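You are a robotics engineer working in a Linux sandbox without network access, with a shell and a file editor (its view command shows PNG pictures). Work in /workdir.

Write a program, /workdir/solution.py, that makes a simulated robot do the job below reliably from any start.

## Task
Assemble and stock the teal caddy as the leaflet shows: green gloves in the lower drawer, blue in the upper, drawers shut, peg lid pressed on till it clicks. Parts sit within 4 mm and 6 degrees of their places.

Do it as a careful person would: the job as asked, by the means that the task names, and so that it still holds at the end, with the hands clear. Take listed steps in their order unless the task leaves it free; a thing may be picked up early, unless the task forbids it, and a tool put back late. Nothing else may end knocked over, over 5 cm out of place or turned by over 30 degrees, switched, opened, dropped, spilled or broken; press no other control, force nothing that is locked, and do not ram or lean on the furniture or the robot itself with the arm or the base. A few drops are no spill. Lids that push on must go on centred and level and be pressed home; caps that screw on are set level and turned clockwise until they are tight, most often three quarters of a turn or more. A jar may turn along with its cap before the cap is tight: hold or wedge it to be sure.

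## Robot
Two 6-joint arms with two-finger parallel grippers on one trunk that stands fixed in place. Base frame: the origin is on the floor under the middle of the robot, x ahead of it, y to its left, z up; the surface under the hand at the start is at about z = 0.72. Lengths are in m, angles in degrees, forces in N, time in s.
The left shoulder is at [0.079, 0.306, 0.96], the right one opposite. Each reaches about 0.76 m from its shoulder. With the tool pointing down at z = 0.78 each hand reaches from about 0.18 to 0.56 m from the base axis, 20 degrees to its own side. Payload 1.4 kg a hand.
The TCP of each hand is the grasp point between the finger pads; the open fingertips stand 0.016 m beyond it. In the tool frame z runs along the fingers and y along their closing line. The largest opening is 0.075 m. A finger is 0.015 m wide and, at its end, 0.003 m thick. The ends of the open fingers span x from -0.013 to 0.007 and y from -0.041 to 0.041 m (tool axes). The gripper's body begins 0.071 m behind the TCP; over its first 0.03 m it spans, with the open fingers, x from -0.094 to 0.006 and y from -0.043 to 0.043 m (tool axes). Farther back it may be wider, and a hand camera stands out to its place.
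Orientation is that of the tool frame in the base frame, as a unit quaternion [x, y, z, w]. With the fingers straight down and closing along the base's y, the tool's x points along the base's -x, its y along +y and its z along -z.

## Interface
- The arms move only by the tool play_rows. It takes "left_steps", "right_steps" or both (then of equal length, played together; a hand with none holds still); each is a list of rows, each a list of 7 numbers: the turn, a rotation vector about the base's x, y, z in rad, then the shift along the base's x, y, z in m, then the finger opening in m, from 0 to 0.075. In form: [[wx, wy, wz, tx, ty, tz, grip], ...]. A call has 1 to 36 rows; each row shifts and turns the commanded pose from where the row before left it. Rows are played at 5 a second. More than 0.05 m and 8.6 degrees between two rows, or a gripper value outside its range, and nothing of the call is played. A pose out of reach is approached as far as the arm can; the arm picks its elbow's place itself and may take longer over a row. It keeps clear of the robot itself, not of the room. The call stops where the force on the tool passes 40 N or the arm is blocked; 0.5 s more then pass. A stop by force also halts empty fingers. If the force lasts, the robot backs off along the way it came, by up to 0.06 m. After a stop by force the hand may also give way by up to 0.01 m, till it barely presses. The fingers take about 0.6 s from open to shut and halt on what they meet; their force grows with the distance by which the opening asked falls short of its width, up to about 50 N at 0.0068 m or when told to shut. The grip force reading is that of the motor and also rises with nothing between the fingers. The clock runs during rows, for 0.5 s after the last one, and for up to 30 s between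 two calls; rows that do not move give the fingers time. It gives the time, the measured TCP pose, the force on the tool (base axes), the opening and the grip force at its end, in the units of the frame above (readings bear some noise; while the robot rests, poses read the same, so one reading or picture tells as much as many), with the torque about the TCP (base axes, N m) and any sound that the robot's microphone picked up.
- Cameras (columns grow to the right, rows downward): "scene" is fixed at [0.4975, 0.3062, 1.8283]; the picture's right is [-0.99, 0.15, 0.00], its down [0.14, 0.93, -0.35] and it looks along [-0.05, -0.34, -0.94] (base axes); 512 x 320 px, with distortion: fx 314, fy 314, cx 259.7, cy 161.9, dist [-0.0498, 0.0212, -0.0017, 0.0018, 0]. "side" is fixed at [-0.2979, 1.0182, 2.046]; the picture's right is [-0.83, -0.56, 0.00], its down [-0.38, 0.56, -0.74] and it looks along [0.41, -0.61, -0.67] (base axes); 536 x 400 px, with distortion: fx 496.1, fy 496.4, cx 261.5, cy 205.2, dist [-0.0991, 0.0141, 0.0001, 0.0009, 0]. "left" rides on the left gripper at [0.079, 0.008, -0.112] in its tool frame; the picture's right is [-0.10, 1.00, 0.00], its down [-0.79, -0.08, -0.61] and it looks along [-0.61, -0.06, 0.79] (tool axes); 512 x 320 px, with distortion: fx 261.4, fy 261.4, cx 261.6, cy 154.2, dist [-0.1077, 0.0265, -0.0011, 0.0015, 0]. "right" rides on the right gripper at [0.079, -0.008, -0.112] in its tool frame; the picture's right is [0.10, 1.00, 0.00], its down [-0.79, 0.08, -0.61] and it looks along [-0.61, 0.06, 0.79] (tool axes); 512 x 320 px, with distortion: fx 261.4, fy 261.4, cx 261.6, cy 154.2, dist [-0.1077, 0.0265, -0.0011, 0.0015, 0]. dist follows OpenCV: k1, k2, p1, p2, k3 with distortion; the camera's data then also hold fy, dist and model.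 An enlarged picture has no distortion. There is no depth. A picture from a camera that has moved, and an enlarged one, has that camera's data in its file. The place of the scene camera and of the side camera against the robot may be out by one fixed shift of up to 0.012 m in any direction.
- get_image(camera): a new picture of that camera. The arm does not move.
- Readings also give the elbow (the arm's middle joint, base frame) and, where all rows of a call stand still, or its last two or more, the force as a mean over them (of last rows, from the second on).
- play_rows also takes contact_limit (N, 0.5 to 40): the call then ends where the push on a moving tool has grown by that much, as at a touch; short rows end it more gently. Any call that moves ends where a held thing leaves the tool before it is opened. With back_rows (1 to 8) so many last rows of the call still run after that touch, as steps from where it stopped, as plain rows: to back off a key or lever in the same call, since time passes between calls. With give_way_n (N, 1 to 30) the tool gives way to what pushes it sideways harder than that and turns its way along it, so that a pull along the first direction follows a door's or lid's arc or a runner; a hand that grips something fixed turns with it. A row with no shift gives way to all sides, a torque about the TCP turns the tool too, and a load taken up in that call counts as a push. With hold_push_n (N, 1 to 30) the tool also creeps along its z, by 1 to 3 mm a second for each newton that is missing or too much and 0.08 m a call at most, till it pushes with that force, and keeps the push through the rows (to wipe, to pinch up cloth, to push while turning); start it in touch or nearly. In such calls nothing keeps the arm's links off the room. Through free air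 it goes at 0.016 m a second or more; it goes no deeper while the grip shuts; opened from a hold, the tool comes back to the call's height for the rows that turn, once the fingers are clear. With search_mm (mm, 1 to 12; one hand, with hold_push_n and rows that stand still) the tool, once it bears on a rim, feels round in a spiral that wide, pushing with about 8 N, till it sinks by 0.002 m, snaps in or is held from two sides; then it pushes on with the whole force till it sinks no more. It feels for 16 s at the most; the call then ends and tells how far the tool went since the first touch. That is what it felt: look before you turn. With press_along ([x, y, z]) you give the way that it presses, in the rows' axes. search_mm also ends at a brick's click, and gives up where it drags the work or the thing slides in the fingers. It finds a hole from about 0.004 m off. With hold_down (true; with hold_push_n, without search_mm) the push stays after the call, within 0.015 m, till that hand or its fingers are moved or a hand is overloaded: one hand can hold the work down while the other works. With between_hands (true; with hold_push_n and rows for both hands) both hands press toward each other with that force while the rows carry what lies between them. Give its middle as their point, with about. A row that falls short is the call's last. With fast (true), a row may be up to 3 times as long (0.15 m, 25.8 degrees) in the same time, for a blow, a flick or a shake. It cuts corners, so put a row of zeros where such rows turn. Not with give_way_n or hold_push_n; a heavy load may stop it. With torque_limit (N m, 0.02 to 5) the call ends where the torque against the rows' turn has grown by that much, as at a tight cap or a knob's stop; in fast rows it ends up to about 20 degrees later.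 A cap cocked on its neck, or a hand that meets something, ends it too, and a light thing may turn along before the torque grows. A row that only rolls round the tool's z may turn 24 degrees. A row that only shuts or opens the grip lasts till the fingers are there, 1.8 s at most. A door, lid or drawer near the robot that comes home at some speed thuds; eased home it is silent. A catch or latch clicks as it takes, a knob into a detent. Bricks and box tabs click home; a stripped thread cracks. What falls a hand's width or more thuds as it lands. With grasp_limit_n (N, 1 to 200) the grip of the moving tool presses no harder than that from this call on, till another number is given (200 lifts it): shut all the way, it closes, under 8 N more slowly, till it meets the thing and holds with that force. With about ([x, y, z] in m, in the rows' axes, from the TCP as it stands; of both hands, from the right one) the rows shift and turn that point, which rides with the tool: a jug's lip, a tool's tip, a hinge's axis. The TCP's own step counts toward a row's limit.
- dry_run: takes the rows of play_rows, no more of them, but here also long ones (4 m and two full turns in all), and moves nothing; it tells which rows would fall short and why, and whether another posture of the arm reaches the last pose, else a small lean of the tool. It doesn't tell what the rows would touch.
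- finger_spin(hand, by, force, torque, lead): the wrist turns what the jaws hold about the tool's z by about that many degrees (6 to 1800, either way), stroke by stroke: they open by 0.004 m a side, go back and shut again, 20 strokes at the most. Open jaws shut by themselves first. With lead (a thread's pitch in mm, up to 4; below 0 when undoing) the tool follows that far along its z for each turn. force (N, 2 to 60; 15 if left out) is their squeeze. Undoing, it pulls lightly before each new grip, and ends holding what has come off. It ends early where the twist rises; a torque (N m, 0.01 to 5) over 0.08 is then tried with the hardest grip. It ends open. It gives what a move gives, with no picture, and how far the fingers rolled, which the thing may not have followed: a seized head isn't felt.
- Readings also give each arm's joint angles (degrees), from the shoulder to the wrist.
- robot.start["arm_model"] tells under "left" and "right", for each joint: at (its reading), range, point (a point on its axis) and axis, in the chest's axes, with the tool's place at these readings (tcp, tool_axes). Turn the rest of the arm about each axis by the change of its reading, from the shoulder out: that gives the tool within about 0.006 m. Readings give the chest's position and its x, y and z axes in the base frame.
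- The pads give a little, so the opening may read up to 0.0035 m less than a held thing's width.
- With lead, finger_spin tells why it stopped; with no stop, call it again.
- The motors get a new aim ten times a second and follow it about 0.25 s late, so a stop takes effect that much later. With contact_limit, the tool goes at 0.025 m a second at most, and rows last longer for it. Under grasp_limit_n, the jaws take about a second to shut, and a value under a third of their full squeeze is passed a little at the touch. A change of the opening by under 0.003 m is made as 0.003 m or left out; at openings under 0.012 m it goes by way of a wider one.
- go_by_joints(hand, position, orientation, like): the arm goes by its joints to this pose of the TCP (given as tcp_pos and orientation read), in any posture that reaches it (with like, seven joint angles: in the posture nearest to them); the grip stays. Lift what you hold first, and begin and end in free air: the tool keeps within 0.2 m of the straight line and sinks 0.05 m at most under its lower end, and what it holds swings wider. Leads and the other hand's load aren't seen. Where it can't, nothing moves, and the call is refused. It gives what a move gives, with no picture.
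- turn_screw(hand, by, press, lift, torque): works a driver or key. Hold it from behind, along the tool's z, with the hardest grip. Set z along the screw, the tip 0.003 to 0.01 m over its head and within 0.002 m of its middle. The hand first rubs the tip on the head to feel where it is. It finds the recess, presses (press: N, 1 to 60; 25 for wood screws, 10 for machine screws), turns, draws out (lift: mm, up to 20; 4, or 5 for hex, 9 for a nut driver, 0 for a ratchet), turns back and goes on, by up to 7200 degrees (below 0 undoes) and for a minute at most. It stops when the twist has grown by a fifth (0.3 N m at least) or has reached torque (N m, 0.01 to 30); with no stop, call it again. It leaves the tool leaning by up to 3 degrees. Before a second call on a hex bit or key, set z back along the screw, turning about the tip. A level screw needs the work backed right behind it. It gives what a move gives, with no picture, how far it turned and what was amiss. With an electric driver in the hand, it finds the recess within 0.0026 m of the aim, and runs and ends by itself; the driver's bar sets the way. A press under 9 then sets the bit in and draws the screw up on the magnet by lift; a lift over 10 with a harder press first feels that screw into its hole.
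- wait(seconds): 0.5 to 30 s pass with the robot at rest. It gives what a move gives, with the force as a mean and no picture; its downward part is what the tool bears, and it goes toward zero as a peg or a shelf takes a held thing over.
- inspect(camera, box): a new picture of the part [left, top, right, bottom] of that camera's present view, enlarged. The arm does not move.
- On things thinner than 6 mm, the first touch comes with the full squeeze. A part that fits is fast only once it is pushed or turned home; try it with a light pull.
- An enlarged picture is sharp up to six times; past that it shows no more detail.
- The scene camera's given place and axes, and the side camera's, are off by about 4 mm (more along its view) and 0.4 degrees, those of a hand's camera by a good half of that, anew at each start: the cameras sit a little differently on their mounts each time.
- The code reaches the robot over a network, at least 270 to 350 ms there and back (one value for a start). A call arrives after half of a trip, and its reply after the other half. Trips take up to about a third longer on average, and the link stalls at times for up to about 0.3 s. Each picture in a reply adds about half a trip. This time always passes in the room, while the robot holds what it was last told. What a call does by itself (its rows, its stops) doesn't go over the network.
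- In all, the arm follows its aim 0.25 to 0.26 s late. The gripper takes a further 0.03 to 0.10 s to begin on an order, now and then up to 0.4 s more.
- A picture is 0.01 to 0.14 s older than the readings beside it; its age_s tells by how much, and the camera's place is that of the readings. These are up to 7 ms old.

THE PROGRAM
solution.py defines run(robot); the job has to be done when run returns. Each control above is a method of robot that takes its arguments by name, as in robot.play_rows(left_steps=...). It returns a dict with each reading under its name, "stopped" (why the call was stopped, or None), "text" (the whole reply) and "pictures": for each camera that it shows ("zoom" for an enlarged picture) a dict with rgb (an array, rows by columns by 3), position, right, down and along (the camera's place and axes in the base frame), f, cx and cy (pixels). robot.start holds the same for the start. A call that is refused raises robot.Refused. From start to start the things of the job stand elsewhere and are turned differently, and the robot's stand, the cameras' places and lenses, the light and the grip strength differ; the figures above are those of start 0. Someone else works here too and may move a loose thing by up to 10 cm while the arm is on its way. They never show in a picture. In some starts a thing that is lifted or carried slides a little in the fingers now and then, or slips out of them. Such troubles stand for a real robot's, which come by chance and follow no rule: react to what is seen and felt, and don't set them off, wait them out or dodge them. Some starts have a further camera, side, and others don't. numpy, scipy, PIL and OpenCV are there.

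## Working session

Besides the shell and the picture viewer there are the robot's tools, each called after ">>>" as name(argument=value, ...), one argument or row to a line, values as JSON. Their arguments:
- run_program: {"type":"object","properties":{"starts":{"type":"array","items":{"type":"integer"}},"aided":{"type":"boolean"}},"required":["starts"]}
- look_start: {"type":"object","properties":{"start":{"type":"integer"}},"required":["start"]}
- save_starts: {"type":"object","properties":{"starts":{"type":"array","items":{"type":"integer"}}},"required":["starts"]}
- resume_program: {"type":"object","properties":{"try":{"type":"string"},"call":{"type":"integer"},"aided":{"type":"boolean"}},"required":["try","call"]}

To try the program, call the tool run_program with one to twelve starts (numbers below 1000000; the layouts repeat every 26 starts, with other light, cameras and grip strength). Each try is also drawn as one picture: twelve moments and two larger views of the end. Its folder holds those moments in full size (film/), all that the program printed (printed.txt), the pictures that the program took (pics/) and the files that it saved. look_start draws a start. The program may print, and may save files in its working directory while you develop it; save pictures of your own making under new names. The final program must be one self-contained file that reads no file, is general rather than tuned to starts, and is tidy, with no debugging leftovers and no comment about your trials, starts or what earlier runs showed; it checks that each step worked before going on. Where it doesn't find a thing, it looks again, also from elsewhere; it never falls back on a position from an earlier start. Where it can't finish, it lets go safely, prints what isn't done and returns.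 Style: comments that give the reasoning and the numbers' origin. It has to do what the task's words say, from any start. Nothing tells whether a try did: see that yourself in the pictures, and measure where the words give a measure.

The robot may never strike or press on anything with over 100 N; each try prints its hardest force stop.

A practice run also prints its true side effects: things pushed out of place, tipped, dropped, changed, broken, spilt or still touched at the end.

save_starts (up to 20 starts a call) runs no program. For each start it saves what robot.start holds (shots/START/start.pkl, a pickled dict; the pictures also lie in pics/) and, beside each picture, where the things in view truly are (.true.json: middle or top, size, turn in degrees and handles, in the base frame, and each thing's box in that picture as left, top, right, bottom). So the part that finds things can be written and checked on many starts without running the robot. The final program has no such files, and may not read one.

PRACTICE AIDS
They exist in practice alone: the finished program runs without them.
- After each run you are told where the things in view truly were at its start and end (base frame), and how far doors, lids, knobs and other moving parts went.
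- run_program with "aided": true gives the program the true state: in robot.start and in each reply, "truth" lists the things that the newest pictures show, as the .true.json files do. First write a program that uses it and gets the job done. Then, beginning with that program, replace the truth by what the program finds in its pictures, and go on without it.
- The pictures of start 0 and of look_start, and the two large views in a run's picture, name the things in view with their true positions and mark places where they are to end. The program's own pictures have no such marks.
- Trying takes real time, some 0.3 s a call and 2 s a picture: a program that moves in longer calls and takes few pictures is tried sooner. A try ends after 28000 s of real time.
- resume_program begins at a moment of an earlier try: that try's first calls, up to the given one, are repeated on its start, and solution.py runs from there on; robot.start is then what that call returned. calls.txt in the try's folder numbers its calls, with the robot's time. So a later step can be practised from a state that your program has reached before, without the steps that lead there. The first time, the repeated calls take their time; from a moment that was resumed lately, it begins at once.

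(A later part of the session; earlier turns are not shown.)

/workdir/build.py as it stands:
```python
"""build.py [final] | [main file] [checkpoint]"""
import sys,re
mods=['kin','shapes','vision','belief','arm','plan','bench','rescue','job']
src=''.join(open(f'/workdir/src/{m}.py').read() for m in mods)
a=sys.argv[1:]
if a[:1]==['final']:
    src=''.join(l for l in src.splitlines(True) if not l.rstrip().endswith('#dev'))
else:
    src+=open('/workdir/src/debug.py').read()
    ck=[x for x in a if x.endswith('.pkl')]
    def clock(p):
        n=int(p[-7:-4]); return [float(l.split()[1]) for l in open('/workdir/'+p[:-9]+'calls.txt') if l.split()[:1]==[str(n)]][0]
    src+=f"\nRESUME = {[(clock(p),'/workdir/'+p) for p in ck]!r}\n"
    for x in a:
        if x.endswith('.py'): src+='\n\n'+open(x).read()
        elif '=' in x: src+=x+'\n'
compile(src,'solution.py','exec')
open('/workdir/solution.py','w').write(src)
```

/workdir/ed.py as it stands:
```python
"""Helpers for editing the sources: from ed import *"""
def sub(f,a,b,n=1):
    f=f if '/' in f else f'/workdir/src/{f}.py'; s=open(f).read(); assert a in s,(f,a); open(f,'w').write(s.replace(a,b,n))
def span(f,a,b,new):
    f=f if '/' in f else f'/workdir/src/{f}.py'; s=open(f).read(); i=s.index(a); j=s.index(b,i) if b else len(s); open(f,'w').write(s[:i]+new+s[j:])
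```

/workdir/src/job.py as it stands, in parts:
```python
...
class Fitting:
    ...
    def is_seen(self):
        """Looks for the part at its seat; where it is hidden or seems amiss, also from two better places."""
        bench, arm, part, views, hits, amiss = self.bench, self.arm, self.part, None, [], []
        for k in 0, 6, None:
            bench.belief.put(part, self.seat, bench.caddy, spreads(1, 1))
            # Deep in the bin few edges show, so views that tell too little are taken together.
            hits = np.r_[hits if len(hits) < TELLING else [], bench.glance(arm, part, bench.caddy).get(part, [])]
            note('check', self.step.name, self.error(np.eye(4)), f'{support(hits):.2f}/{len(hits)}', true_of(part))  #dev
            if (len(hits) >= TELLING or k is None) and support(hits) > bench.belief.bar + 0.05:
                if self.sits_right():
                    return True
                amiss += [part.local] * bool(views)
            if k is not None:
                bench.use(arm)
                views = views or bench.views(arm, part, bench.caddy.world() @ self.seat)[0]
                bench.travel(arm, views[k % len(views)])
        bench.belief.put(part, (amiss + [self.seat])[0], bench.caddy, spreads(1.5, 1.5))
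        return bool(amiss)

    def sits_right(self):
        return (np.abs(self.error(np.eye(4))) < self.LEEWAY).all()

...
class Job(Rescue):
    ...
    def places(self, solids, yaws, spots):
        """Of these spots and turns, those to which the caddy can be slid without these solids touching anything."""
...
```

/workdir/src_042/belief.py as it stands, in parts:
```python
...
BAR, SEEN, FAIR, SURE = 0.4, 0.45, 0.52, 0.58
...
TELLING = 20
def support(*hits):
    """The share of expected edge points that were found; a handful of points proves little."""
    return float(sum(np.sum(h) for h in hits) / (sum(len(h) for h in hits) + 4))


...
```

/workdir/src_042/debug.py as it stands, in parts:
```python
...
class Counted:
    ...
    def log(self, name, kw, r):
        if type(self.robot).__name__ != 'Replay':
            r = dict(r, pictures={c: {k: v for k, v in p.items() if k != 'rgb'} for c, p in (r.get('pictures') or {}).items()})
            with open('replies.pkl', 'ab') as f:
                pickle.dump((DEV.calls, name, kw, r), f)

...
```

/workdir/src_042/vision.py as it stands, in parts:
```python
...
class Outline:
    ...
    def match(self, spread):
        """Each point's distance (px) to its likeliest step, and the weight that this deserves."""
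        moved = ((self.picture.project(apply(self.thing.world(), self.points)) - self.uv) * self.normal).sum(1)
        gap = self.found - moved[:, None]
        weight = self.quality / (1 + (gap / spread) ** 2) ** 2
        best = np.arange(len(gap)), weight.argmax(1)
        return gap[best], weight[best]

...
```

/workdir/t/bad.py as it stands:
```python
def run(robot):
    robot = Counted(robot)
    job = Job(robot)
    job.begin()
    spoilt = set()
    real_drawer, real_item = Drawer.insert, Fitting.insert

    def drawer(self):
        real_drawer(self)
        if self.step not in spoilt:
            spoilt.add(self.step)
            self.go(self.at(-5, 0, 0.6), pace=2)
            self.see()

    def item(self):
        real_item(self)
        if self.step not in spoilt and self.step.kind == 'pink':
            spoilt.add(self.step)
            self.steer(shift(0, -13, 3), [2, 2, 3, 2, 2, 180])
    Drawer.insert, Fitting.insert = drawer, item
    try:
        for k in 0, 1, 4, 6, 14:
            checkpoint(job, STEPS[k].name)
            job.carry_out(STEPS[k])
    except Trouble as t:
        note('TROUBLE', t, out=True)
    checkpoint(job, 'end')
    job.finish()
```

```bash
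cd /workdir && cat src/bench.py
```

```text
# ---------------------------------------------------------------- finding things and handling them

class Trouble(Exception):
    """Something did not go as planned; another attempt may mend it."""


class Thing(Node):
    def __init__(self, kind):
        super().__init__(np.eye(4), None, SHAPES[kind], 0.003 if kind == 'tray' else 0.0005)
        self.kind, self.holder = kind, None
        self.low, self.high = self.corners().min(0), self.corners().max(0)
        self.middle, self.round = (self.low + self.high) / 2, YAWS.get(kind) == [0]
        # The turns that leave it as it is, whether it has a top or not.
        halves = [turn()] + [turn(*axis) for axis in 180 * np.eye(3) if kind in (*PLATES, 'green', 'blue', 'red', 'tape', 'purple')]
        self.flips = [pose(None, self.middle) @ S @ pose(None, -self.middle) for S in halves]

    def slack(self, mm=30, degrees=20):
        """Doubt about a thing: one on the tray stays level and at its height, and a round one has no turn to tell."""
        rise, tilt = (0.15, 0.07) if self.parent is None else (mm, degrees)
        return spreads([mm, mm, rise], [tilt, tilt, 0.01 if self.round else degrees])

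    def skin(self):
        return skin(self.solids, 0.004)

    def is_held(self):
        return not (self.parent is None or isinstance(self.parent, Thing))


def mosaic(tiles):
    """One picture from enlarged parts of the same view."""
    f = tiles[0]['f']
    spans = [(np.array([[0, 0], t['rgb'].shape[1::-1]]) - (t['cx'], t['cy'])) * f / t['f'] for t in tiles]
    low, high = np.min(spans, (0, 1)), np.max(spans, (0, 1))
    rgb = np.zeros(np.r_[(high - low)[::-1], 3].astype(int), np.uint8)
    for tile, span in zip(tiles, spans):
        M = np.c_[np.eye(2) * f / tile['f'], span[0] - low]
        cv2.warpAffine(np.asarray(tile['rgb'], np.uint8), M, rgb.shape[1::-1], rgb, cv2.INTER_LINEAR, cv2.BORDER_TRANSPARENT)
    return dict(rgb=rgb, f=f, cx=-low[0], cy=-low[1])


def grid(T, x, y, step=4):
    """Places up to x and y mm from the middle of T."""
    return apply(T, np.array(np.meshgrid(np.arange(-x, x, step), np.arange(-y, y, step), [0])).reshape(3, -1).T / 1000)


def on_tray(T):
    return pose(None, (*T[:2, 3], TRAY_Z)) @ turn(z=heading(T))


# What lies on the tray, coloured and large things first, with the turns (degrees) in which each looks different.
YAWS = dict(caddy=range(0, 360, 4), green=range(-90, 90, 9), blue=range(-90, 90, 9), red=range(-90, 90, 10),
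            tape=[0], pink=[0], yellow=[0], purple=[0], brown=[0],
            drawer=range(-90, 90, 6), lid=range(-90, 90, 6), long=range(-88, 90, 4), short=range(-90, 90, 9))
COUNTS, PLATES = dict(drawer=2, short=3), ('long', 'short')
# Right sightings are 0.6 to 0.9 alike. Many an edge resembles a divider seen from above, so these have to be closer.
ALIKE, CLOSER = 0.48, 0.22
# The arms keep this far apart, for the steering that isn't planned; a stop by the robot widens it.
BERTH = 0.035


class Bench:
    """The tray with what stands on it, and the two arms that work there."""

    def __init__(self, robot):
        self.robot, self.belief = robot, Belief()
        self.overhead = self.belief.add(Node(camera_pose(robot.start['pictures']['scene'])), spreads(8, 0.4))
        self.arms = [Arm(robot, self.belief, hand) for hand in ('left', 'right')]
        self.tray = self.new('tray')
        self.tray.local = pose(None, (0.55, 0, TRAY_Z))
        self.things, self.missing = [], [self.new(kind) for kind in YAWS for _ in range(COUNTS.get(kind, 1))]
        self.caddy = self.missing[0]
        self.watcher, self.berth, self.rng = None, BERTH, np.random.default_rng(0)

    def new(self, kind):
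        thing = Thing(kind)
        return self.belief.add(thing, thing.slack())

    def partner(self, arm):
        return self.arms[arm is self.arms[0]]

    def scene(self):
        return [self.tray] + self.things + [arm.tool for arm in self.arms]

    def standing(self):
        return [t for t in self.things if not t.is_held()]

    def loose(self):
        """What stands on the tray itself."""
        return [t for t in self.things if t.parent is None and t.kind in YAWS]

    def relief(self, *without):
        return Relief([self.tray] + [t for t in self.standing() if t not in without and t.parent not in without], self.tray)

    # ---- looking from above

    def sightings(self, picture, thing):
        """Where on the free part of the tray a thing might stand, each turned to fit best."""
        places, stances = self.vacant(grid(self.tray.world(), 185, 385)), [turn(z=yaw) for yaw in YAWS[thing.kind]]
        poses = candidates(picture, thing, [self.tray] + [t for t in self.things if t.parent is thing], places, stances)
        found = []
        # Only its small handle tells a drawer's front from its back.
        for T in poses + [T @ turn(z=180) for T in poses if thing.kind == 'drawer']:
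            best = Sighting(picture, thing, T, self.scene())
            for degrees in (3, -3, 1.2, -1.2) * (not thing.round):
                while best.likeness > ALIKE / 2:
                    other = Sighting(picture, thing, turned(best.pose, degrees), self.scene())
                    if other.strength <= best.strength:
                        break
                    best = other
            found.append(best)
        return found

    def adopt(self, thing, T, parent=None):
        """The camera's error is nearly the same for a thing and for the tray under it. One that isn't standing hangs on the tray."""
        thing.parent = parent
        self.belief.put(thing, inv(self.tray.world()) @ T, self.tray, thing.slack(3, 1.5))
        self.belief.rehang(thing, parent)
        self.missing.remove(thing)
        self.things.append(thing)
        if thing.kind in PLATES and thing.holder is None:
            holder = thing.holder = self.new(thing.kind + '_holder')
            self.belief.put(holder, np.eye(4), thing, spreads([1, 0.3, 0.1], 0.3))
            self.belief.rehang(holder, None)
            self.things.append(holder)

    def vacant(self, places):
        """Those of the places on which nothing stands."""
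        for t in self.loose():
            X = apply(inv(t.world()), places)
            places = places[~((X > t.low - 0.008) & (X < t.high + 0.008))[:, :2].all(1)]
        return places

    def may_stand(self, thing, T):
        """A thing needs a vacant place, and a divider one of the holders, once these are known."""
        holders = [t.world() for t in self.things if t.kind == thing.kind + '_holder']
        return len(self.vacant(T[None, :3, 3])) and (thing.holder is None or any(abs(apply(inv(H), T[:3, 3])[1]) < 0.006 for H in holders))

    def find_tray(self):
        self.use()
        for _ in range(3):
            self.view = Picture(self.robot.get_image(camera='scene')['pictures']['scene'], self.overhead)
            saved, fits = self.belief.save(), []
            for T in candidates(self.view, self.tray, [], grid(pose(None, (0.55, 0, TRAY_Z)), 200, 300), [turn(z=yaw) for yaw in range(-30, 31, 2)]):
                self.belief.put(self.tray, T, None, self.tray.slack())
                fits.append((support(self.belief.fit([self.view], [self.tray], self.scene(), (6, 4, 3))[self.tray]), self.belief.save()))
                self.belief.restore(saved)
            score, state = max(fits, key=lambda fit: fit[0], default=(0, None))
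            if score > SEEN:
                return self.belief.restore(state)
        raise Trouble('the parts tray is not seen')

    def overview(self):
        """The tray from the scene camera, in tiles enlarged three times: about a pixel a millimetre."""
        self.use()
        uv = self.view.project(apply(self.tray.world(), list(itertools.product((-0.2, 0.2), (-0.4, 0.4), (0, 0.1)))))
        low, high, size = np.maximum(uv.min(0), 0), np.minimum(uv.max(0), self.view.size), self.view.size // 3
        corners = [np.linspace(min(a, b - s), b - s, math.ceil((b - a) / (0.93 * s))) for a, b, s in zip(low, high, size)]
        boxes = [np.r_[corner, corner + size].astype(int).tolist() for corner in itertools.product(*corners)]
        picture = Picture(mosaic([self.robot.inspect(camera='scene', box=b)['pictures']['zoom'] for b in boxes]), self.overhead)
        picture.detail = detail(picture.rgb)
        return picture

    def lose(self, thing):
        self.belief.rehang(thing, None)
        self.things.remove(thing)
        self.missing.append(thing)

    def survey(self, least=ALIKE):
        """Checks that everything is where it is believed to be, and searches the tray for what is not."""
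        picture = self.overview()
        self.belief.register([picture], [self.tray], self.scene())
        doubtful = []
        for sighting in [Sighting(picture, thing, thing.world(), self.scene()) for thing in self.loose()]:
            if sighting.likeness > least + CLOSER * (sighting.thing is not self.caddy) and apart(sighting.pose, sighting.thing.world())[0] < 7:
                sighting.claim()
            else:
                note('lost', sighting.thing.kind, sighting.likeness, apart(sighting.pose, sighting.thing.world())[0])  #dev
                self.lose(sighting.thing)
                doubtful.append(sighting)
        # A drawer's wall looks like a divider, so large things come first, and the sighting that explains the most.
        for kinds in set(YAWS) - set(PLATES), YAWS, YAWS:
            found = [s for thing in {t.kind: t for t in self.missing if t.kind in kinds}.values() for s in self.sightings(picture, thing)]
            found += [s for s in doubtful if s.thing.kind in kinds]
            while found:
                best = max(found, key=Sighting.weigh)
                found.remove(best)
                thing = next((t for t in self.missing if t.kind == best.thing.kind), None)
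                if thing and best.likeness > least + CLOSER * (thing.kind in PLATES) and self.may_stand(thing, best.pose):
                    self.adopt(thing, best.pose)
                    best.claim()
                    note('found', thing.kind, best.likeness, thing.world()[:2, 3] * 1000, heading(best.pose))  #dev
                elif best.likeness > 0.25:  #dev
                    note('left', best.thing.kind, best.likeness, best.strength)  #dev
        show(self, picture, 'survey')  #dev

    # ---- looking with a hand's camera

    def glance(self, arm, *wanted):
        """Fits the fingers, then what stands, then what is held. The wanted things may have moved a little."""
        belief, arms, pictures, scene, held = self.belief, [arm], [arm.picture()], self.scene(), arm.held
        hits = belief.register(pictures, [arm.tool], scene)
        if self.watcher not in (None, arm) and wanted and wanted[0].parent:
            part = wanted[0]
            arms.append(self.watcher)
            pictures.append(self.watcher.picture(apply(part.world(), list(itertools.product(
                *zip(part.low - (0.03, 0.03, 0.05), part.high + (0.03, 0.03, 0.015)))))))
        free = [t for t in wanted if t is not held]
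        for thing in free:
            belief.loosen(thing, thing.slack(1.5, 1))
        # At a handover the two hands see each other and the part between them.
        offered = [t for t in free if t.is_held()]
        hits.update(belief.register(pictures, self.standing() + offered + [a.tool for a in arms if offered], scene))
        for thing in dict.fromkeys(free + [t for t in self.loose() if support(hits.get(t, [])) < 0.25]):
            belief.reconsider(hits, [(thing, thing.slack(8, 5))], pictures, [thing], scene)
        belief.reconsider(hits, [(a.joints, a.DOUBT / 2) for a in arms], pictures, self.standing(), scene)
        # A divider that is held by its faces shows only its edge to that hand's camera.
        if held and (len(pictures) > 1 or held.kind not in PLATES or arm.width > 0.01):
            # The pads fix a held thing across their faces; along them it may have slid or swung.
            belief.loosen(held, spreads([3, 0.1, 3], [0.1, 5, 0.1]), inv(held.local))
            hits.update(belief.register(pictures, [held], scene))
            belief.reconsider(hits, [(held, spreads([8, 0.5, 8], [1, 10, 1]), inv(held.local))], pictures, [held], scene)
        show(self, pictures, arm.hand, hits)  #dev
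        return hits

    def look(self, arm, *wanted):
        """A glance that raises Trouble if a wanted thing isn't where it should show, or another is clearly gone."""
        for thing, hits in self.glance(arm, *wanted).items():
            # What is held is also felt, and a bystander is fitted less closely, so these get by with less.
            allowance = 0.15 if thing is arm.held else 0 if thing in wanted else 0.2 if thing in self.loose() else 1
            if len(hits) >= TELLING * (1 if thing in wanted else 2) and support(hits) < self.belief.bar - allowance:
                raise Trouble(f'the {thing.kind} is not where it was')

    def views(self, arm, part, T, hiding=(), mark=lambda view, way: 1):
        """Poses of the hand from which its camera shows the part at pose T, best first, and the function that rates them."""
        scene = [Node(T, None, part.solids), *hiding] + [t for t in self.standing() if t is not part]
        points = apply(T, np.random.default_rng(0).permutation(part.skin())[:100])

        def merit(view):
            eye = apply(view, arm.mount[:3, 3])
            distances = np.linalg.norm(points - eye, axis=1)
            rays = (points - eye) / distances[:, None]
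            return min(np.mean(cast(eye, rays, scene)[3] == 0), mark(view, rays.mean(0))) - 0.5 * (distances.mean() - 0.34)

        # At a tilt of 68 degrees less its elevation the camera has the part in view below the fingers.
        views = np.array([pose(None, points.mean(0)) @ turn(z=azimuth) @ turn(y=elevation) @ shift(-distance, 0, 0) @ turn(y=-elevation)
                          @ aim(0, 68 - elevation) @ pose(None, -arm.mount[:3, 3]) for azimuth in range(-90, 91, 10)
                          for elevation in (24, 30, 36, 44, 52, 62) for distance in (340, 400, 460, 530)])
        views = views[arm.ease(views) > 0.3]
        return sorted(views[self.relief().rise(views, self.body(arm), 14) < -0.02], key=merit, reverse=True), merit

    def watch(self, worker, part, T, tools):
        """A hand's camera can't tell a held part's depth, so the other hand is set to see it from the side, near pose T.

        It keeps off the worker's way through these poses of its tool.
        """
        arm = self.partner(worker)
        way = [T for a, b in zip([worker.tool.world()] + tools, tools[:2]) for T in self.route(worker, a, b)[::4]]
        balls = np.vstack([worker.balls(tool) for tool in way + tools])

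        def mark(view, way):
            # A view 30 degrees off the worker's own is good enough.
            return 2 * abs(way @ tools[-1][:3, 1]) if gap_between(arm.balls(view), balls) > self.berth else -1

        views, merit = self.views(arm, part, T, [Node(tools[-1], None, worker.solids(0.01))], mark)
        if not views or merit(views[0]) < 0.05:
            note('NO WATCHER')  #dev
            return self.use(worker)
        if self.watcher is not arm or merit(arm.tool.world()) < merit(views[0]) - 0.15:
            self.use(arm)
            self.travel(arm, views[0])
            self.look(arm)
        self.watcher = arm
        note('watch', merit(arm.tool.world()), merit(views[0]), arm.tool.world()[:3, 3] * 1000)  #dev

    def calibrate(self, arm):
        """A few looks at the tray from well above it teach the belief the arm's errors."""
        self.use(arm)
        for x, y, z, azimuth, tilt in (-110, 180, 230, 0, 5), (-90, 130, 200, -35, 20), (-60, 200, 190, 20, 30), (-110, 90, 190, 0, 12):
            spot = pose(None, self.tray.world()[:3, 3]) @ shift(x, arm.side * y, z)
            views = [shift(-back, 0, 0) @ spot @ aim(arm.side * azimuth, tilt + back / 4) for back in range(0, 121, 20)]
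            with contextlib.suppress(Trouble):
                self.travel(arm, views[np.argmax(np.minimum(arm.ease(views), 0.7))])
            self.look(arm)

    # ---- moving

    def use(self, *arms):
        """Arms that aren't needed go to their rest."""
        for arm in self.arms:
            if arm not in arms and not arm.parked:
                self.travel(arm, arm.rest)
                arm.parked, self.watcher = True, None

    def body(self, arm):
        """Points all over the hand and what it holds, in the tool's frame."""
        points = arm.skin(max(arm.grip, arm.opening))
        return np.vstack([points, apply(arm.held.local, arm.held.skin())]) if arm.held else points

    def route(self, arm, start, goal):
        """Poses that pass over everything, along the arc that the joints describe or, where that is better, inside it."""
        relief, body, arc, routes = self.relief(), self.body(arm), arm.arc(start, goal), []
        for gap, inward in itertools.product((14, 7), (0, 25, 50, 90)):
            poses = [shift(-inward * math.sin(a), 0, 0) @ T for a, T in zip(np.linspace(0, math.pi, len(arc)), arc)]
            rises = np.maximum(relief.rise(poses, body, gap) + 0.008, 0)
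            rises = np.max([rises, np.r_[rises[1:], 0], np.r_[0, rises[:-1]]], 0)
            rises = np.minimum(np.maximum.accumulate(rises), np.maximum.accumulate(rises[::-1])[::-1])
            poses = [shift(0, 0, 1000 * rise) @ T for rise, T in zip(rises, poses)]
            # The smaller gap is only for where the arm can't rise high enough for the larger one.
            routes.append((rises.max() + inward / 4000 + 0.15 * (gap < 14) + 2 * max(0.05 - arm.ease(poses).min(), 0), poses))
        return min(routes, key=lambda route: route[0])[1]

    def travel(self, arm, goal):
        """Up, across and down."""
        if arm.adrift:
            arm.move(shift(0, 0, 25) @ arm.tool.world(), pace=6)
        start = arm.tool.world()
        poses = self.route(arm, start, goal)
        note('  route top', 1000 * max(T[2, 3] for T in poses), 'ease', arm.ease(poses).min())  #dev
        # Each corner is named twice, so that the lagging arm doesn't cut it.
        up, down = line(start, poses[0], 14), line(poses[-1], goal, 12)
        self.go(arm, *up, *poses[:-1:3], poses[-1], poses[-1], *down, pace=34)

    def go(self, arm, *goals, **options):
        if max(apart(arm.tool.world(), T)[0] for T in goals) > 0.3 or len(goals) > 1:
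            stopped = arm.move(*goals, **options)
            if stopped:
                self.berth += 0.02 * ('other arm' in stopped)
                raise Trouble(f'the {arm.hand} arm was stopped: {stopped}')

    def seize(self, arm, part, grasp, width, axial=False):
        """Comes to a part in steps, from above or along the fingers, looks at each, and shuts the fingers on it."""
        def before(mm):
            return part.world() @ grasp @ shift(0, 0, -mm) if axial else shift(0, 0, mm) @ part.world() @ grasp

        relief = self.relief(*[part] * axial)
        arm.grip = max(openings(width), key=lambda opening: min(relief.room(before(4 * axial)[None], arm.skin(opening))[0], 0.3))
        self.travel(arm, before(45))
        self.look(arm, part)
        arm.settle(before(40), 10)
        self.go(arm, before(22), pace=7)
        self.look(arm, part)
        arm.settle(before(20), 6)
        self.go(arm, before(0), pace=5)
        arm.settle(before(0), 1.8)
        arm.set_grip(0, grasp_limit_n=SQUEEZE.get(part.kind, 200))
        arm.width = width
        if not arm.is_holding():
            raise Trouble(f'the fingers shut to {1000 * arm.opening:.1f} mm on the {part.kind}')

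    def pick(self, arm, part, grasp, width, axial=False):
        self.seize(arm, part, grasp, width, axial)
        # The pads centre and square the part; along their faces it lies as the hand happened to meet it.
        grasp = nudged(grasp, twist_between(part.world() @ grasp, arm.tool.world()) * (1, 0, 1, 0, 1, 0))
        if axial:
            # Of the ways to name its ends, that one is kept in which the grasp is nearest to a usual one.
            usual = np.array([G for G, _, _ in GRASPS[part.kind]])
            grasp = min((S @ grasp for S in part.flips), key=lambda G: np.abs((G - usual) * (1, 1, 1, 20)).sum((1, 2)).min())
        self.belief.put(part, inv(grasp), arm.tool, spreads([2, 0.3, 2], [0.5, 2, 0.5]), grasp)
        arm.source = part.world()

    def let_go(self, arm, parent):
        part = arm.held
        self.belief.rehang(part, parent)
        self.belief.loosen(part, spreads(1.5, 1.5))
        arm.release()

    def set_down(self, arm, place):
        part = arm.held
        self.use(arm)
        self.travel(arm, shift(0, 0, 25) @ place @ inv(part.local))
        self.glance(arm, part)
        self.go(arm, place @ inv(part.local), pace=3, learn=0)
        self.let_go(arm, None)
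        self.belief.put(part, on_tray(part.world()), None, part.slack(4, 3))
        self.go(arm, shift(0, 0, 35) @ arm.tool.world(), pace=6)

    def slide(self, place):
        """Pulls the caddy over the tray by its middle wall. It is turned at that end of the way where it is to stand askew."""
        caddy = self.caddy
        square, askew = sorted((caddy.world(), place), key=lambda T: abs(heading(T)))
        legs = [pose(square[:3, :3], askew[:3, 3]), place]
        _, _, grasp, width, arm = max(((*Choice(arm, caddy, self.relief()).best([legs], [0], self.relief(caddy)), arm)
                                       for arm in self.arms if not arm.held), key=lambda option: option[0])
        if grasp is None:
            raise Trouble('neither arm can slide the caddy')
        note('slide', arm.hand, caddy.world()[:2, 3] * 1000, heading(caddy.world()), 'to', place[:2, 3] * 1000, heading(place), 'at', grasp[0, 3] * 1000, 'tilt', math.degrees(math.acos(-grasp[2, 2])))  #dev
        self.use(arm)
        self.seize(arm, caddy, grasp, width)
        for leg in legs:
            for _ in range(3):
                mm, degrees = apart(caddy.world(), leg)
                if mm < 3.5 and degrees < 1.2:
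                    break
                hold = inv(caddy.world()) @ arm.tool.world()
                arm.haul(leg @ hold)
                moved = arm.tool.world() @ inv(hold)
                self.belief.put(caddy, on_tray(moved), None, caddy.slack(4, 2))
                self.look(arm, caddy)
                note('  caddy', tw(leg, caddy.world()), 'guess', tw(caddy.world(), moved), true_of('caddy'))  #dev
        arm.release()
        self.go(arm, shift(0, 0, 35) @ arm.tool.world(), pace=6)
        self.look(arm, caddy)
        note('slid', tw(place, caddy.world()), true_of('caddy'))  #dev


# Things that may give in a grip are held with this many newtons; all others with the full squeeze.
SQUEEZE = dict(green=20, blue=20, red=20, purple=20, yellow=25, tape=25, pink=30, brown=30)
```

```bash
cd /workdir && cat lg.sh; ls runs/043_start192 | head -20; grep -h "check " runs/043_start*/log.txt 2>/dev/null | cut -c1-200 | head -70
```

```text
#!/bin/bash
# lg.sh run [from [to]] : compact log
awk -v a=${2:-0} -v b=${3:-99999} '{ if (match($0,/^\[[0-9]+\]/)) n=substr($0,2,RLENGTH-2)+0; if (n>=a && n<=b) print }' /workdir/runs/$1/log.txt | sed -E 's/  +/ /g; s/\[ /[/g; s/ \]/]/g; s/ lag \[[^]]*\]//; s/ real .*//' | python3 -c "
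import sys,re
for l in sys.stdin:
    l=l.rstrip()
    if ' look ' in l and '$V'=='':
        l=' '.join(w for w in l.split() if ':' not in w or float(w.split(':')[1].split('/')[0])<0.5 or w.startswith('caddy'))
    print(re.sub(r'(\d\.\d)\d+',r'\1',l) if ' look ' not in l else l)
" | cut -c1-220
calls.txt
ck026.pkl
ck067.pkl
ck096.pkl
ck154.pkl
ck198.pkl
ck211.pkl
ck281.pkl
film
film.png
fk229.pkl
fk232.pkl
log.txt
looks.pkl
o009_survey.jpg
o011_left.jpg
o013_left.jpg
o015_left.jpg
o017_left.jpg
o020_right.jpg
[67] check the long divider [ 0.81 -0.47  0.71 -0.2  -0.01  0.1 ] 0.97/115 off [5 4 0] tilt 0
[96] check the back divider [ 0.37 -0.14  0.43  0.07  0.22  0.27] 0.85/43 off [ 4  4 -1] tilt 0
[151] check the lower drawer [-2.05  1.16  1.65 -0.16 -0.53 -0.3 ] 0.84/128 off [3 5 0] tilt 0
[154] check the lower drawer [ 0.34 -0.03  0.52 -0.25 -0.62 -0.85] 0.88/64 off [ 6  4 -2] tilt 0
[198] check the upper drawer [-1.13  1.09  2.34  0.45 -0.35  0.04] 0.90/187 off [3 4 0] tilt 0
[278] check the pink bottle [  8.91 -13.06   1.66  -0.06  -6.04  -0.02] 0.81/121 off [7 5 0] tilt 0
[281] check the pink bottle [ 0.96 -2.99 -1.81  2.71  0.58 -0.02] 0.57/46 off [ 6 12 -3] tilt 0
[83] check the long divider [ 0.37 -0.75  0.68 -0.19 -0.05  0.18] 0.96/124 off [ 6 -2  0] tilt 0
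[138] check the back divider [-0.25  0.08  0.53  0.01 -0.06  0.34] 0.86/36 off [ 5 -1  0] tilt 0
[196] check the lower drawer [-1.51  1.11  0.65  0.17 -0.08 -0.22] 0.87/144 off [ 5 -2  0] tilt 0
[240] check the upper drawer [-1.56  1.41  1.57  0.29 -0.07 -0.12] 0.84/181 off [ 5 -1  1] tilt 0
[287] check the pink bottle [  6.93 -10.08   0.75   0.44  -4.1   -0.07] 0.68/109 off [ 6 -1  0] tilt 0
[290] check the pink bottle [ 4.67 -6.57  2.73  3.21 -2.29 -0.04] 0.86/38 off [ 6 -1  2] tilt 0
[78] check the long divider [ 0.81  0.01  0.48 -0.41 -0.05  0.01] 0.95/128 off [-9 -8  0] tilt 0
[130] check the back divider [ 0.45 -0.09  0.52  0.07  0.09 -0.07] 0.85/40 off [-9 -9  0] tilt 0
[186] check the lower drawer [-1.26  0.08  1.66  0.08 -0.39 -0.71] 0.79/122 off [-8 -8  0] tilt 0
[221] check the upper drawer [-1.54  0.94  2.15  0.33 -0.29 -0.42] 0.83/195 off [-8 -9  1] tilt 0
[268] check the pink bottle [  5.82 -11.21   1.73   1.64  -5.01  -0.07] 0.74/128 off [-8 -8  1] tilt 0
[271] check the pink bottle [ 1.15 -3.41 -1.98  2.68  0.49 -0.02] 0.53/48 off [-8 -1 -3] tilt 0
[79] check the long divider [ 0.69 -0.58  0.7  -0.23  0.09  0.02] 0.94/84 off [-5 -5  0] tilt 0
[135] check the back divider [ 0.5   0.35  0.45 -0.09  0.05  0.17] 0.78/28 off [-5 -5 -1] tilt 0
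[177] check the lower drawer [-1.54  0.54  0.84  0.23 -0.14 -0.41] 0.84/141 off [-2 -6  0] tilt 0
[219] check the upper drawer [-2.24  1.44  1.58  0.15 -0.12 -0.1 ] 0.84/196 off [-3 -5  0] tilt 0
[222] check the upper drawer [ 0.39  0.47  1.   -0.26 -0.5  -0.58] 0.87/83 off [ 0 -5 -1] tilt 0
[265] check the pink bottle [ 3.42 -9.93  1.38  2.44 -3.92  0.1 ] 0.72/117 off [-4 -5  0] tilt 0
[268] check the pink bottle [ 0.68 -3.44 -1.78  3.13  0.48 -0.01] 0.58/49 off [-3  1 -3] tilt 0
```

```bash
cd /workdir && cat > chk.py <<'EOF'
import sys,re,glob,numpy as np
LEE=dict(divider=[3.5,3,3,6,4,4],drawer=[1.8,3.5,3.5,4,4,4],gloves=[20,20,10,15,15,180])
rows=[]
for d in sys.argv[1:]:
    prev=None
    for l in open(d+'/log.txt'):
        m=re.match(r'\[(\d+)\] check (.*?) \[(.*?)\] ([\d.]+)/(\d+)(.*)',l)
        if not m: continue
        n,name,e,s,c,rest=int(m[1]),m[2],np.array(list(map(float,m[3].split()))),float(m[4]),int(m[5]),m[6]
        first = not (prev and prev[0]==name and n-prev[1]<8)
        prev=(name,n)
        lee=next((v for k,v in LEE.items() if k in name),[7,7,5,8,8,180])
        bad=(np.abs(e)>=lee).any()
        rows.append((d,n,name,e,s,c,first,bad,rest))
for i,r in enumerate(rows):
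    if r[7] and r[4]>0.45 and r[5]>=20:
        print(r[0][5:],r[1],r[2],np.round(r[3],1),r[4],r[5],'first' if r[6] else 'later',r[8].strip())
print(len(rows))
import collections
by=collections.defaultdict(list)
for r in rows:
    if r[6]: by[r[2]].append(r)
for k,v in by.items():
    E=np.array([r[3] for r in v if r[4]>0.45 and r[5]>=20])
    print(k,len(v),'pts',np.percentile([r[5] for r in v],[10,50,90]),'sup',np.round(np.percentile([r[4] for r in v],[10,50,90]),2),'mean',np.round(E.mean(0),1),'sd',np.round(E.std(0),1))
EOF
python3 chk.py runs/036_start* runs/041_start* runs/042_start*
```

```text
036_start232 579 the upper drawer [-4.4  2.4 -7.6  0.7  3.3  1. ] 0.69 27 first off [-8  1 -3] tilt 0
036_start242 241 the lower drawer [-2.  -0.4  1.2  0.3 -0.4 -0.8] 0.87 137 first off [ 0 -2  0] tilt 0
041_start271 509 the upper drawer [-5.1  0.5 -7.4  0.1  3.4 -0.1] 0.63 25 first off [-5  1 -3] tilt 0
042_start217 253 the upper drawer [-3.  -0.7  2.1  0.7 -0.6 -1.1] 0.73 190 first off [-7 -7  0] tilt 0
524
the long divider 32 pts [ 82.5 119.  128.9] sup [0.93 0.95 0.96] mean [ 0.6 -0.4  0.7 -0.2 -0.   0.1] sd [0.3 0.2 0.1 0.2 0.1 0.1]
the back divider 32 pts [30. 40. 45.] sup [0.78 0.82 0.85] mean [ 0.2 -0.   0.6  0.1  0.1  0.2] sd [0.2 0.2 0.1 0.1 0.1 0.1]
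the front right divider 32 pts [47.1 52.5 62.9] sup [0.8  0.82 0.86] mean [ 0.7 -0.1  0.6 -0.1  0.2  0.1] sd [0.2 0.2 0.1 0.2 0.1 0.1]
the front left divider 32 pts [23.2 31.  44.9] sup [0.78 0.82 0.87] mean [ 0.7  0.2  0.6  0.   0.1 -0.1] sd [0.2 0.3 0.1 0.1 0.1 0.1]
the lower drawer 64 pts [ 14.1  53.  137. ] sup [0.43 0.79 0.86] mean [-0.2  0.2  0.8  0.1 -0.2 -0.2] sd [0.5 0.4 0.5 0.3 0.1 0.4]
the green gloves 32 pts [52.8 84.  89. ] sup [0.91 0.92 0.94] mean [-1.2  0.8 -0.7 -0.1 -0.4  0.3] sd [1.  2.3 0.6 0.2 0.2 0.7]
the upper drawer 64 pts [ 25.3 107.  198.7] sup [0.57 0.82 0.88] mean [-0.3  0.1  0.8  0.2 -0.  -0.2] sd [1.1 0.6 1.8 0.3 0.6 0.3]
the blue gloves 32 pts [69.1 74.5 80.8] sup [0.92 0.93 0.95] mean [ 0.5  0.3  1.1  0.1 -0.2 -0.2] sd [0.5 1.4 0.5 0.1 0.2 0.5]
the tape roll 32 pts [191.1 206.5 221.9] sup [0.92 0.94 0.96] mean [-0.2  0.3  1.6  0.  -0.   0. ] sd [0.7 0.5 0.2 0.1 0.1 0. ]
the purple gauze roll 32 pts [173. 182. 189.] sup [0.81 0.84 0.87] mean [ 0.2  0.2  1.2  0.1  0.1 -0. ] sd [0.8 0.8 0.1 0.3 0.2 0. ]
the yellow tub 32 pts [74.  79.5 85.9] sup [0.7  0.76 0.8 ] mean [-0.1 -0.8  0.1  0.1 -0.6 -0. ] sd [0.4 0.6 0.1 0.2 0.3 0. ]
the brown bottle 32 pts [ 90.1 100.  114.4] sup [0.72 0.78 0.84] mean [ 0.4 -0.1  1.1  0.1  0.4  0. ] sd [0.7 0.7 0.3 0.5 0.4 0. ]
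the red carton 32 pts [60.1 67.  72. ] sup [0.81 0.86 0.9 ] mean [ 0.6  0.4  0.5 -0.3  0.1  0.2] sd [0.4 0.6 0.1 0.2 0.2 0.1]
the pink bottle 32 pts [ 82.  106.  119.8] sup [0.58 0.63 0.67] mean [ 0.3  0.5 -0.2  0.  -0.2 -0. ] sd [0.6 0.6 0.4 0.3 0.7 0. ]
```

```bash
cd /workdir && python3 - <<'EOF'
from ed import *
sub('job','''        """Looks for the part at its seat; where it is hidden or seems amiss, also from two better places."""''','''        """Looks for the part at its seat; where it is hidden, or seems amiss by only a few edges, also from two better places."""''')
sub('job','''                if self.sits_right():
                    return True
                amiss''','''                if self.sits_right() or (len(hits) >= 4 * TELLING and support(hits) > SURE):
                    return True
                amiss''')
EOF
sed -i 's/self.go(self.at(-5, 0, 0.6), pace=2)/self.go(self.at(-9, 0, 0.6), pace=2)/' t/bad.py && python3 build.py t/bad.py
```

```text
(no output)
```

>>> run_program(
  starts=[192,215,266,217],
  aided=true,
)

```text
start 192: the program ran to its end; ended at 556 s after 267 calls; force stops 0; side effects: none; picture: runs/044_start192/film.png
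truly, at the start (base frame, m): long divider middle [0.57, -0.21, 0.753], turned 0.0 degrees; short divider middle [0.405, -0.07, 0.747], turned -90.0 degrees; short divider middle [0.405, -0.112, 0.747], turned -90.0 degrees; short divider middle [0.405, -0.154, 0.747], turned -90.0 degrees; white drawer middle [0.565, 0.32, 0.746], turned -90.0 degrees; white drawer middle [0.565, 0.193, 0.746], turned -90.0 degrees; green glove bundle middle [0.38, 0.325, 0.734], turned -90.0 degrees; blue glove bundle middle [0.38, 0.23, 0.734], turned -90.0 degrees; plaster tape roll middle [0.355, 0.15, 0.736], turned -90.0 degrees; pink lotion bottle middle [0.43, -0.335, 0.78], turned -90.0 degrees; red dressing carton middle [0.43, -0.255, 0.764], turned -90.0 degrees; brown antiseptic bottle middle [0.345, -0.205, 0.763], turned -90.0 degrees; yellow cotton bud tub middle [0.345, -0.27, 0.764], turned -90.0 degrees; purple gauze roll middle [0.345, -0.34, 0.761], turned -90.0 degrees; peg lid middle [0.575, -0.31, 0.746], turned -90.0 degrees; grey parts tray middle [0.48, -0.005, 0.729], turned -90.0 degrees
truly, at the end (base frame, m): long divider middle [0.581, -0.083, 0.757], turned 89.0 degrees; short divider middle [0.405, -0.07, 0.747], turned -90.0 degrees; short divider middle [0.619, -0.084, 0.751], turned -91.0 degrees; short divider middle [0.405, -0.154, 0.747], turned -90.0 degrees; white drawer middle [0.564, 0.046, 0.8], turned -90.0 degrees; white drawer middle [0.565, 0.046, 0.75], turned -90.0 degrees; green glove bundle middle [0.38, 0.325, 0.734], turned -90.0 degrees; blue glove bundle middle [0.38, 0.23, 0.734], turned -90.0 degrees; plaster tape roll middle [0.355, 0.15, 0.736], turned -90.0 degrees; pink lotion bottle middle [0.62, -0.056, 0.784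], turned -90.0 degrees; red dressing carton middle [0.43, -0.255, 0.764], turned -90.0 degrees; brown antiseptic bottle middle [0.345, -0.205, 0.763], turned -90.0 degrees; yellow cotton bud tub middle [0.345, -0.27, 0.764], turned -90.0 degrees; purple gauze roll middle [0.345, -0.34, 0.761], turned -90.0 degrees; peg lid middle [0.575, -0.31, 0.746], turned -90.0 degrees
Attempt 1 at the upper drawer: the part does not sit right.
Attempt 1 at the pink bottle: the part does not sit right.

start 215: the program ran to its end; ended at 708 s after 319 calls; force stops 0; side effects: none; picture: runs/044_start215/film.png
truly, at the start (base frame, m): long divider middle [0.67, -0.21, 0.753], turned 0.0 degrees; short divider middle [0.505, -0.07, 0.747], turned -90.0 degrees; short divider middle [0.505, -0.112, 0.747], turned -90.0 degrees; short divider middle [0.505, -0.154, 0.747], turned -90.0 degrees; white drawer middle [0.665, 0.32, 0.746], turned -90.0 degrees; white drawer middle [0.665, 0.193, 0.746], turned -90.0 degrees; green glove bundle middle [0.48, 0.325, 0.734], turned -90.0 degrees; blue glove bundle middle [0.48, 0.23, 0.734], turned -90.0 degrees; plaster tape roll middle [0.455, 0.15, 0.736], turned -90.0 degrees; pink lotion bottle middle [0.53, -0.335, 0.78], turned -90.0 degrees; red dressing carton middle [0.53, -0.255, 0.764], turned -90.0 degrees; brown antiseptic bottle middle [0.445, -0.205, 0.763], turned -90.0 degrees; yellow cotton bud tub middle [0.445, -0.27, 0.764], turned -90.0 degrees; purple gauze roll middle [0.445, -0.34, 0.761], turned -90.0 degrees; peg lid middle [0.675, -0.31, 0.746], turned -90.0 degrees; grey parts tray middle [0.58, -0.005, 0.729], turned -90.0 degrees
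truly, at the end (base frame, m): long divider middle [0.633, -0.081, 0.757], turned 90.0 degrees; short divider middle [0.505, -0.07, 0.747], turned -90.0 degrees; short divider middle [0.67, -0.081, 0.751], turned -90.0 degrees; short divider middle [0.505, -0.154, 0.747], turned -90.0 degrees; white drawer middle [0.615, 0.049, 0.75], turned -90.0 degrees; white drawer middle [0.618, 0.049, 0.8], turned -90.0 degrees; green glove bundle middle [0.48, 0.325, 0.734], turned -90.0 degrees; blue glove bundle middle [0.48, 0.23, 0.734], turned -90.0 degrees; plaster tape roll middle [0.455, 0.15, 0.736], turned -90.0 degrees; pink lotion bottle middle [0.672, -0.053, 0.784], turned -90.0 degrees; red dressing carton middle [0.53, -0.255, 0.764], turned -90.0 degrees; brown antiseptic bottle middle [0.445, -0.205, 0.763], turned -90.0 degrees; yellow cotton bud tub middle [0.445, -0.27, 0.764], turned -90.0 degrees; purple gauze roll middle [0.445, -0.34, 0.761], turned -90.0 degrees; peg lid middle [0.675, -0.31, 0.746], turned -90.0 degrees
Attempt 1 at the lower drawer: the part does not sit right.
Attempt 1 at the upper drawer: the part does not sit right.
Attempt 1 at the pink bottle: the part does not sit right.

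start 266: the program ran to its end; ended at 693 s after 318 calls; force stops 0; side effects: none; picture: runs/044_start266/film.png
truly, at the start (base frame, m): long divider middle [0.67, -0.31, 0.753], turned 0.0 degrees; short divider middle [0.505, -0.17, 0.747], turned -90.0 degrees; short divider middle [0.505, -0.212, 0.747], turned -90.0 degrees; short divider middle [0.505, -0.254, 0.747], turned -90.0 degrees; white drawer middle [0.665, 0.22, 0.746], turned -90.0 degrees; white drawer middle [0.665, 0.093, 0.746], turned -90.0 degrees; green glove bundle middle [0.48, 0.225, 0.734], turned -90.0 degrees; blue glove bundle middle [0.48, 0.13, 0.734], turned -90.0 degrees; plaster tape roll middle [0.455, 0.05, 0.736], turned -90.0 degrees; pink lotion bottle middle [0.53, -0.435, 0.78], turned -90.0 degrees; red dressing carton middle [0.53, -0.355, 0.764], turned -90.0 degrees; brown antiseptic bottle middle [0.445, -0.305, 0.763], turned -90.0 degrees; yellow cotton bud tub middle [0.445, -0.37, 0.764], turned -90.0 degrees; purple gauze roll middle [0.445, -0.44, 0.761], turned -90.0 degrees; peg lid middle [0.675, -0.41, 0.746], turned -90.0 degrees
truly, at the end (base frame, m): long divider middle [0.632, -0.153, 0.757], turned 89.0 degrees; short divider middle [0.67, -0.153, 0.751], turned -91.0 degrees; short divider middle [0.505, -0.212, 0.747], turned -90.0 degrees; short divider middle [0.505, -0.254, 0.747], turned -90.0 degrees; white drawer middle [0.618, -0.023, 0.8], turned -91.0 degrees; white drawer middle [0.619, -0.023, 0.75], turned -91.0 degrees; green glove bundle middle [0.48, 0.225, 0.734], turned -90.0 degrees; blue glove bundle middle [0.48, 0.13, 0.734], turned -90.0 degrees; plaster tape roll middle [0.437, -0.141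, 0.736], turned -89.0 degrees; pink lotion bottle middle [0.67, -0.128, 0.784], turned -91.0 degrees; red dressing carton middle [0.53, -0.355, 0.764], turned -90.0 degrees; brown antiseptic bottle middle [0.445, -0.305, 0.763], turned -90.0 degrees; yellow cotton bud tub middle [0.445, -0.37, 0.764], turned -90.0 degrees; purple gauze roll middle [0.445, -0.44, 0.761], turned -90.0 degrees; peg lid middle [0.675, -0.41, 0.746], turned -90.0 degrees
Attempt 1 at the lower drawer: the part does not sit right.
Attempt 1 at the upper drawer: the part does not sit right.
Attempt 1 at the pink bottle: the part does not sit right.

start 217: the program ran to its end; ended at 602 s after 283 calls; force stops 0; side effects: none; picture: runs/044_start217/film.png
truly, at the start (base frame, m): long divider middle [0.62, -0.21, 0.753], turned 0.0 degrees; short divider middle [0.455, -0.07, 0.747], turned -90.0 degrees; short divider middle [0.455, -0.112, 0.747], turned -90.0 degrees; short divider middle [0.455, -0.154, 0.747], turned -90.0 degrees; white drawer middle [0.615, 0.32, 0.746], turned -90.0 degrees; white drawer middle [0.615, 0.193, 0.746], turned -90.0 degrees; green glove bundle middle [0.43, 0.325, 0.734], turned -90.0 degrees; blue glove bundle middle [0.43, 0.23, 0.734], turned -90.0 degrees; plaster tape roll middle [0.405, 0.15, 0.736], turned -90.0 degrees; pink lotion bottle middle [0.48, -0.335, 0.78], turned -90.0 degrees; red dressing carton middle [0.48, -0.255, 0.764], turned -90.0 degrees; brown antiseptic bottle middle [0.395, -0.205, 0.763], turned -90.0 degrees; yellow cotton bud tub middle [0.395, -0.27, 0.764], turned -90.0 degrees; purple gauze roll middle [0.395, -0.34, 0.761], turned -90.0 degrees; peg lid middle [0.625, -0.31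, 0.746], turned -90.0 degrees; grey parts tray middle [0.53, -0.005, 0.729], turned -90.0 degrees
truly, at the end (base frame, m): long divider middle [0.594, -0.075, 0.757], turned 89.0 degrees; short divider middle [0.455, -0.07, 0.747], turned -90.0 degrees; short divider middle [0.63, -0.075, 0.751], turned -90.0 degrees; short divider middle [0.455, -0.154, 0.747], turned -90.0 degrees; white drawer middle [0.577, 0.056, 0.8], turned -91.0 degrees; white drawer middle [0.58, 0.056, 0.75], turned -91.0 degrees; green glove bundle middle [0.43, 0.325, 0.734], turned -90.0 degrees; blue glove bundle middle [0.43, 0.23, 0.734], turned -90.0 degrees; plaster tape roll middle [0.405, 0.15, 0.736], turned -90.0 degrees; pink lotion bottle middle [0.628, -0.047, 0.784], turned -92.0 degrees; red dressing carton middle [0.48, -0.255, 0.764], turned -90.0 degrees; brown antiseptic bottle middle [0.395, -0.205, 0.763], turned -90.0 degrees; yellow cotton bud tub middle [0.395, -0.27, 0.764], turned -90.0 degrees; purple gauze roll middle [0.395, -0.34, 0.761], turned -90.0 degrees; peg lid middle [0.625, -0.31, 0.746], turned -90.0 degrees
Attempt 1 at the lower drawer: the part does not sit right.
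Attempt 1 at the upper drawer: the part does not sit right.
Attempt 1 at the pink bottle: the part does not sit right.
```

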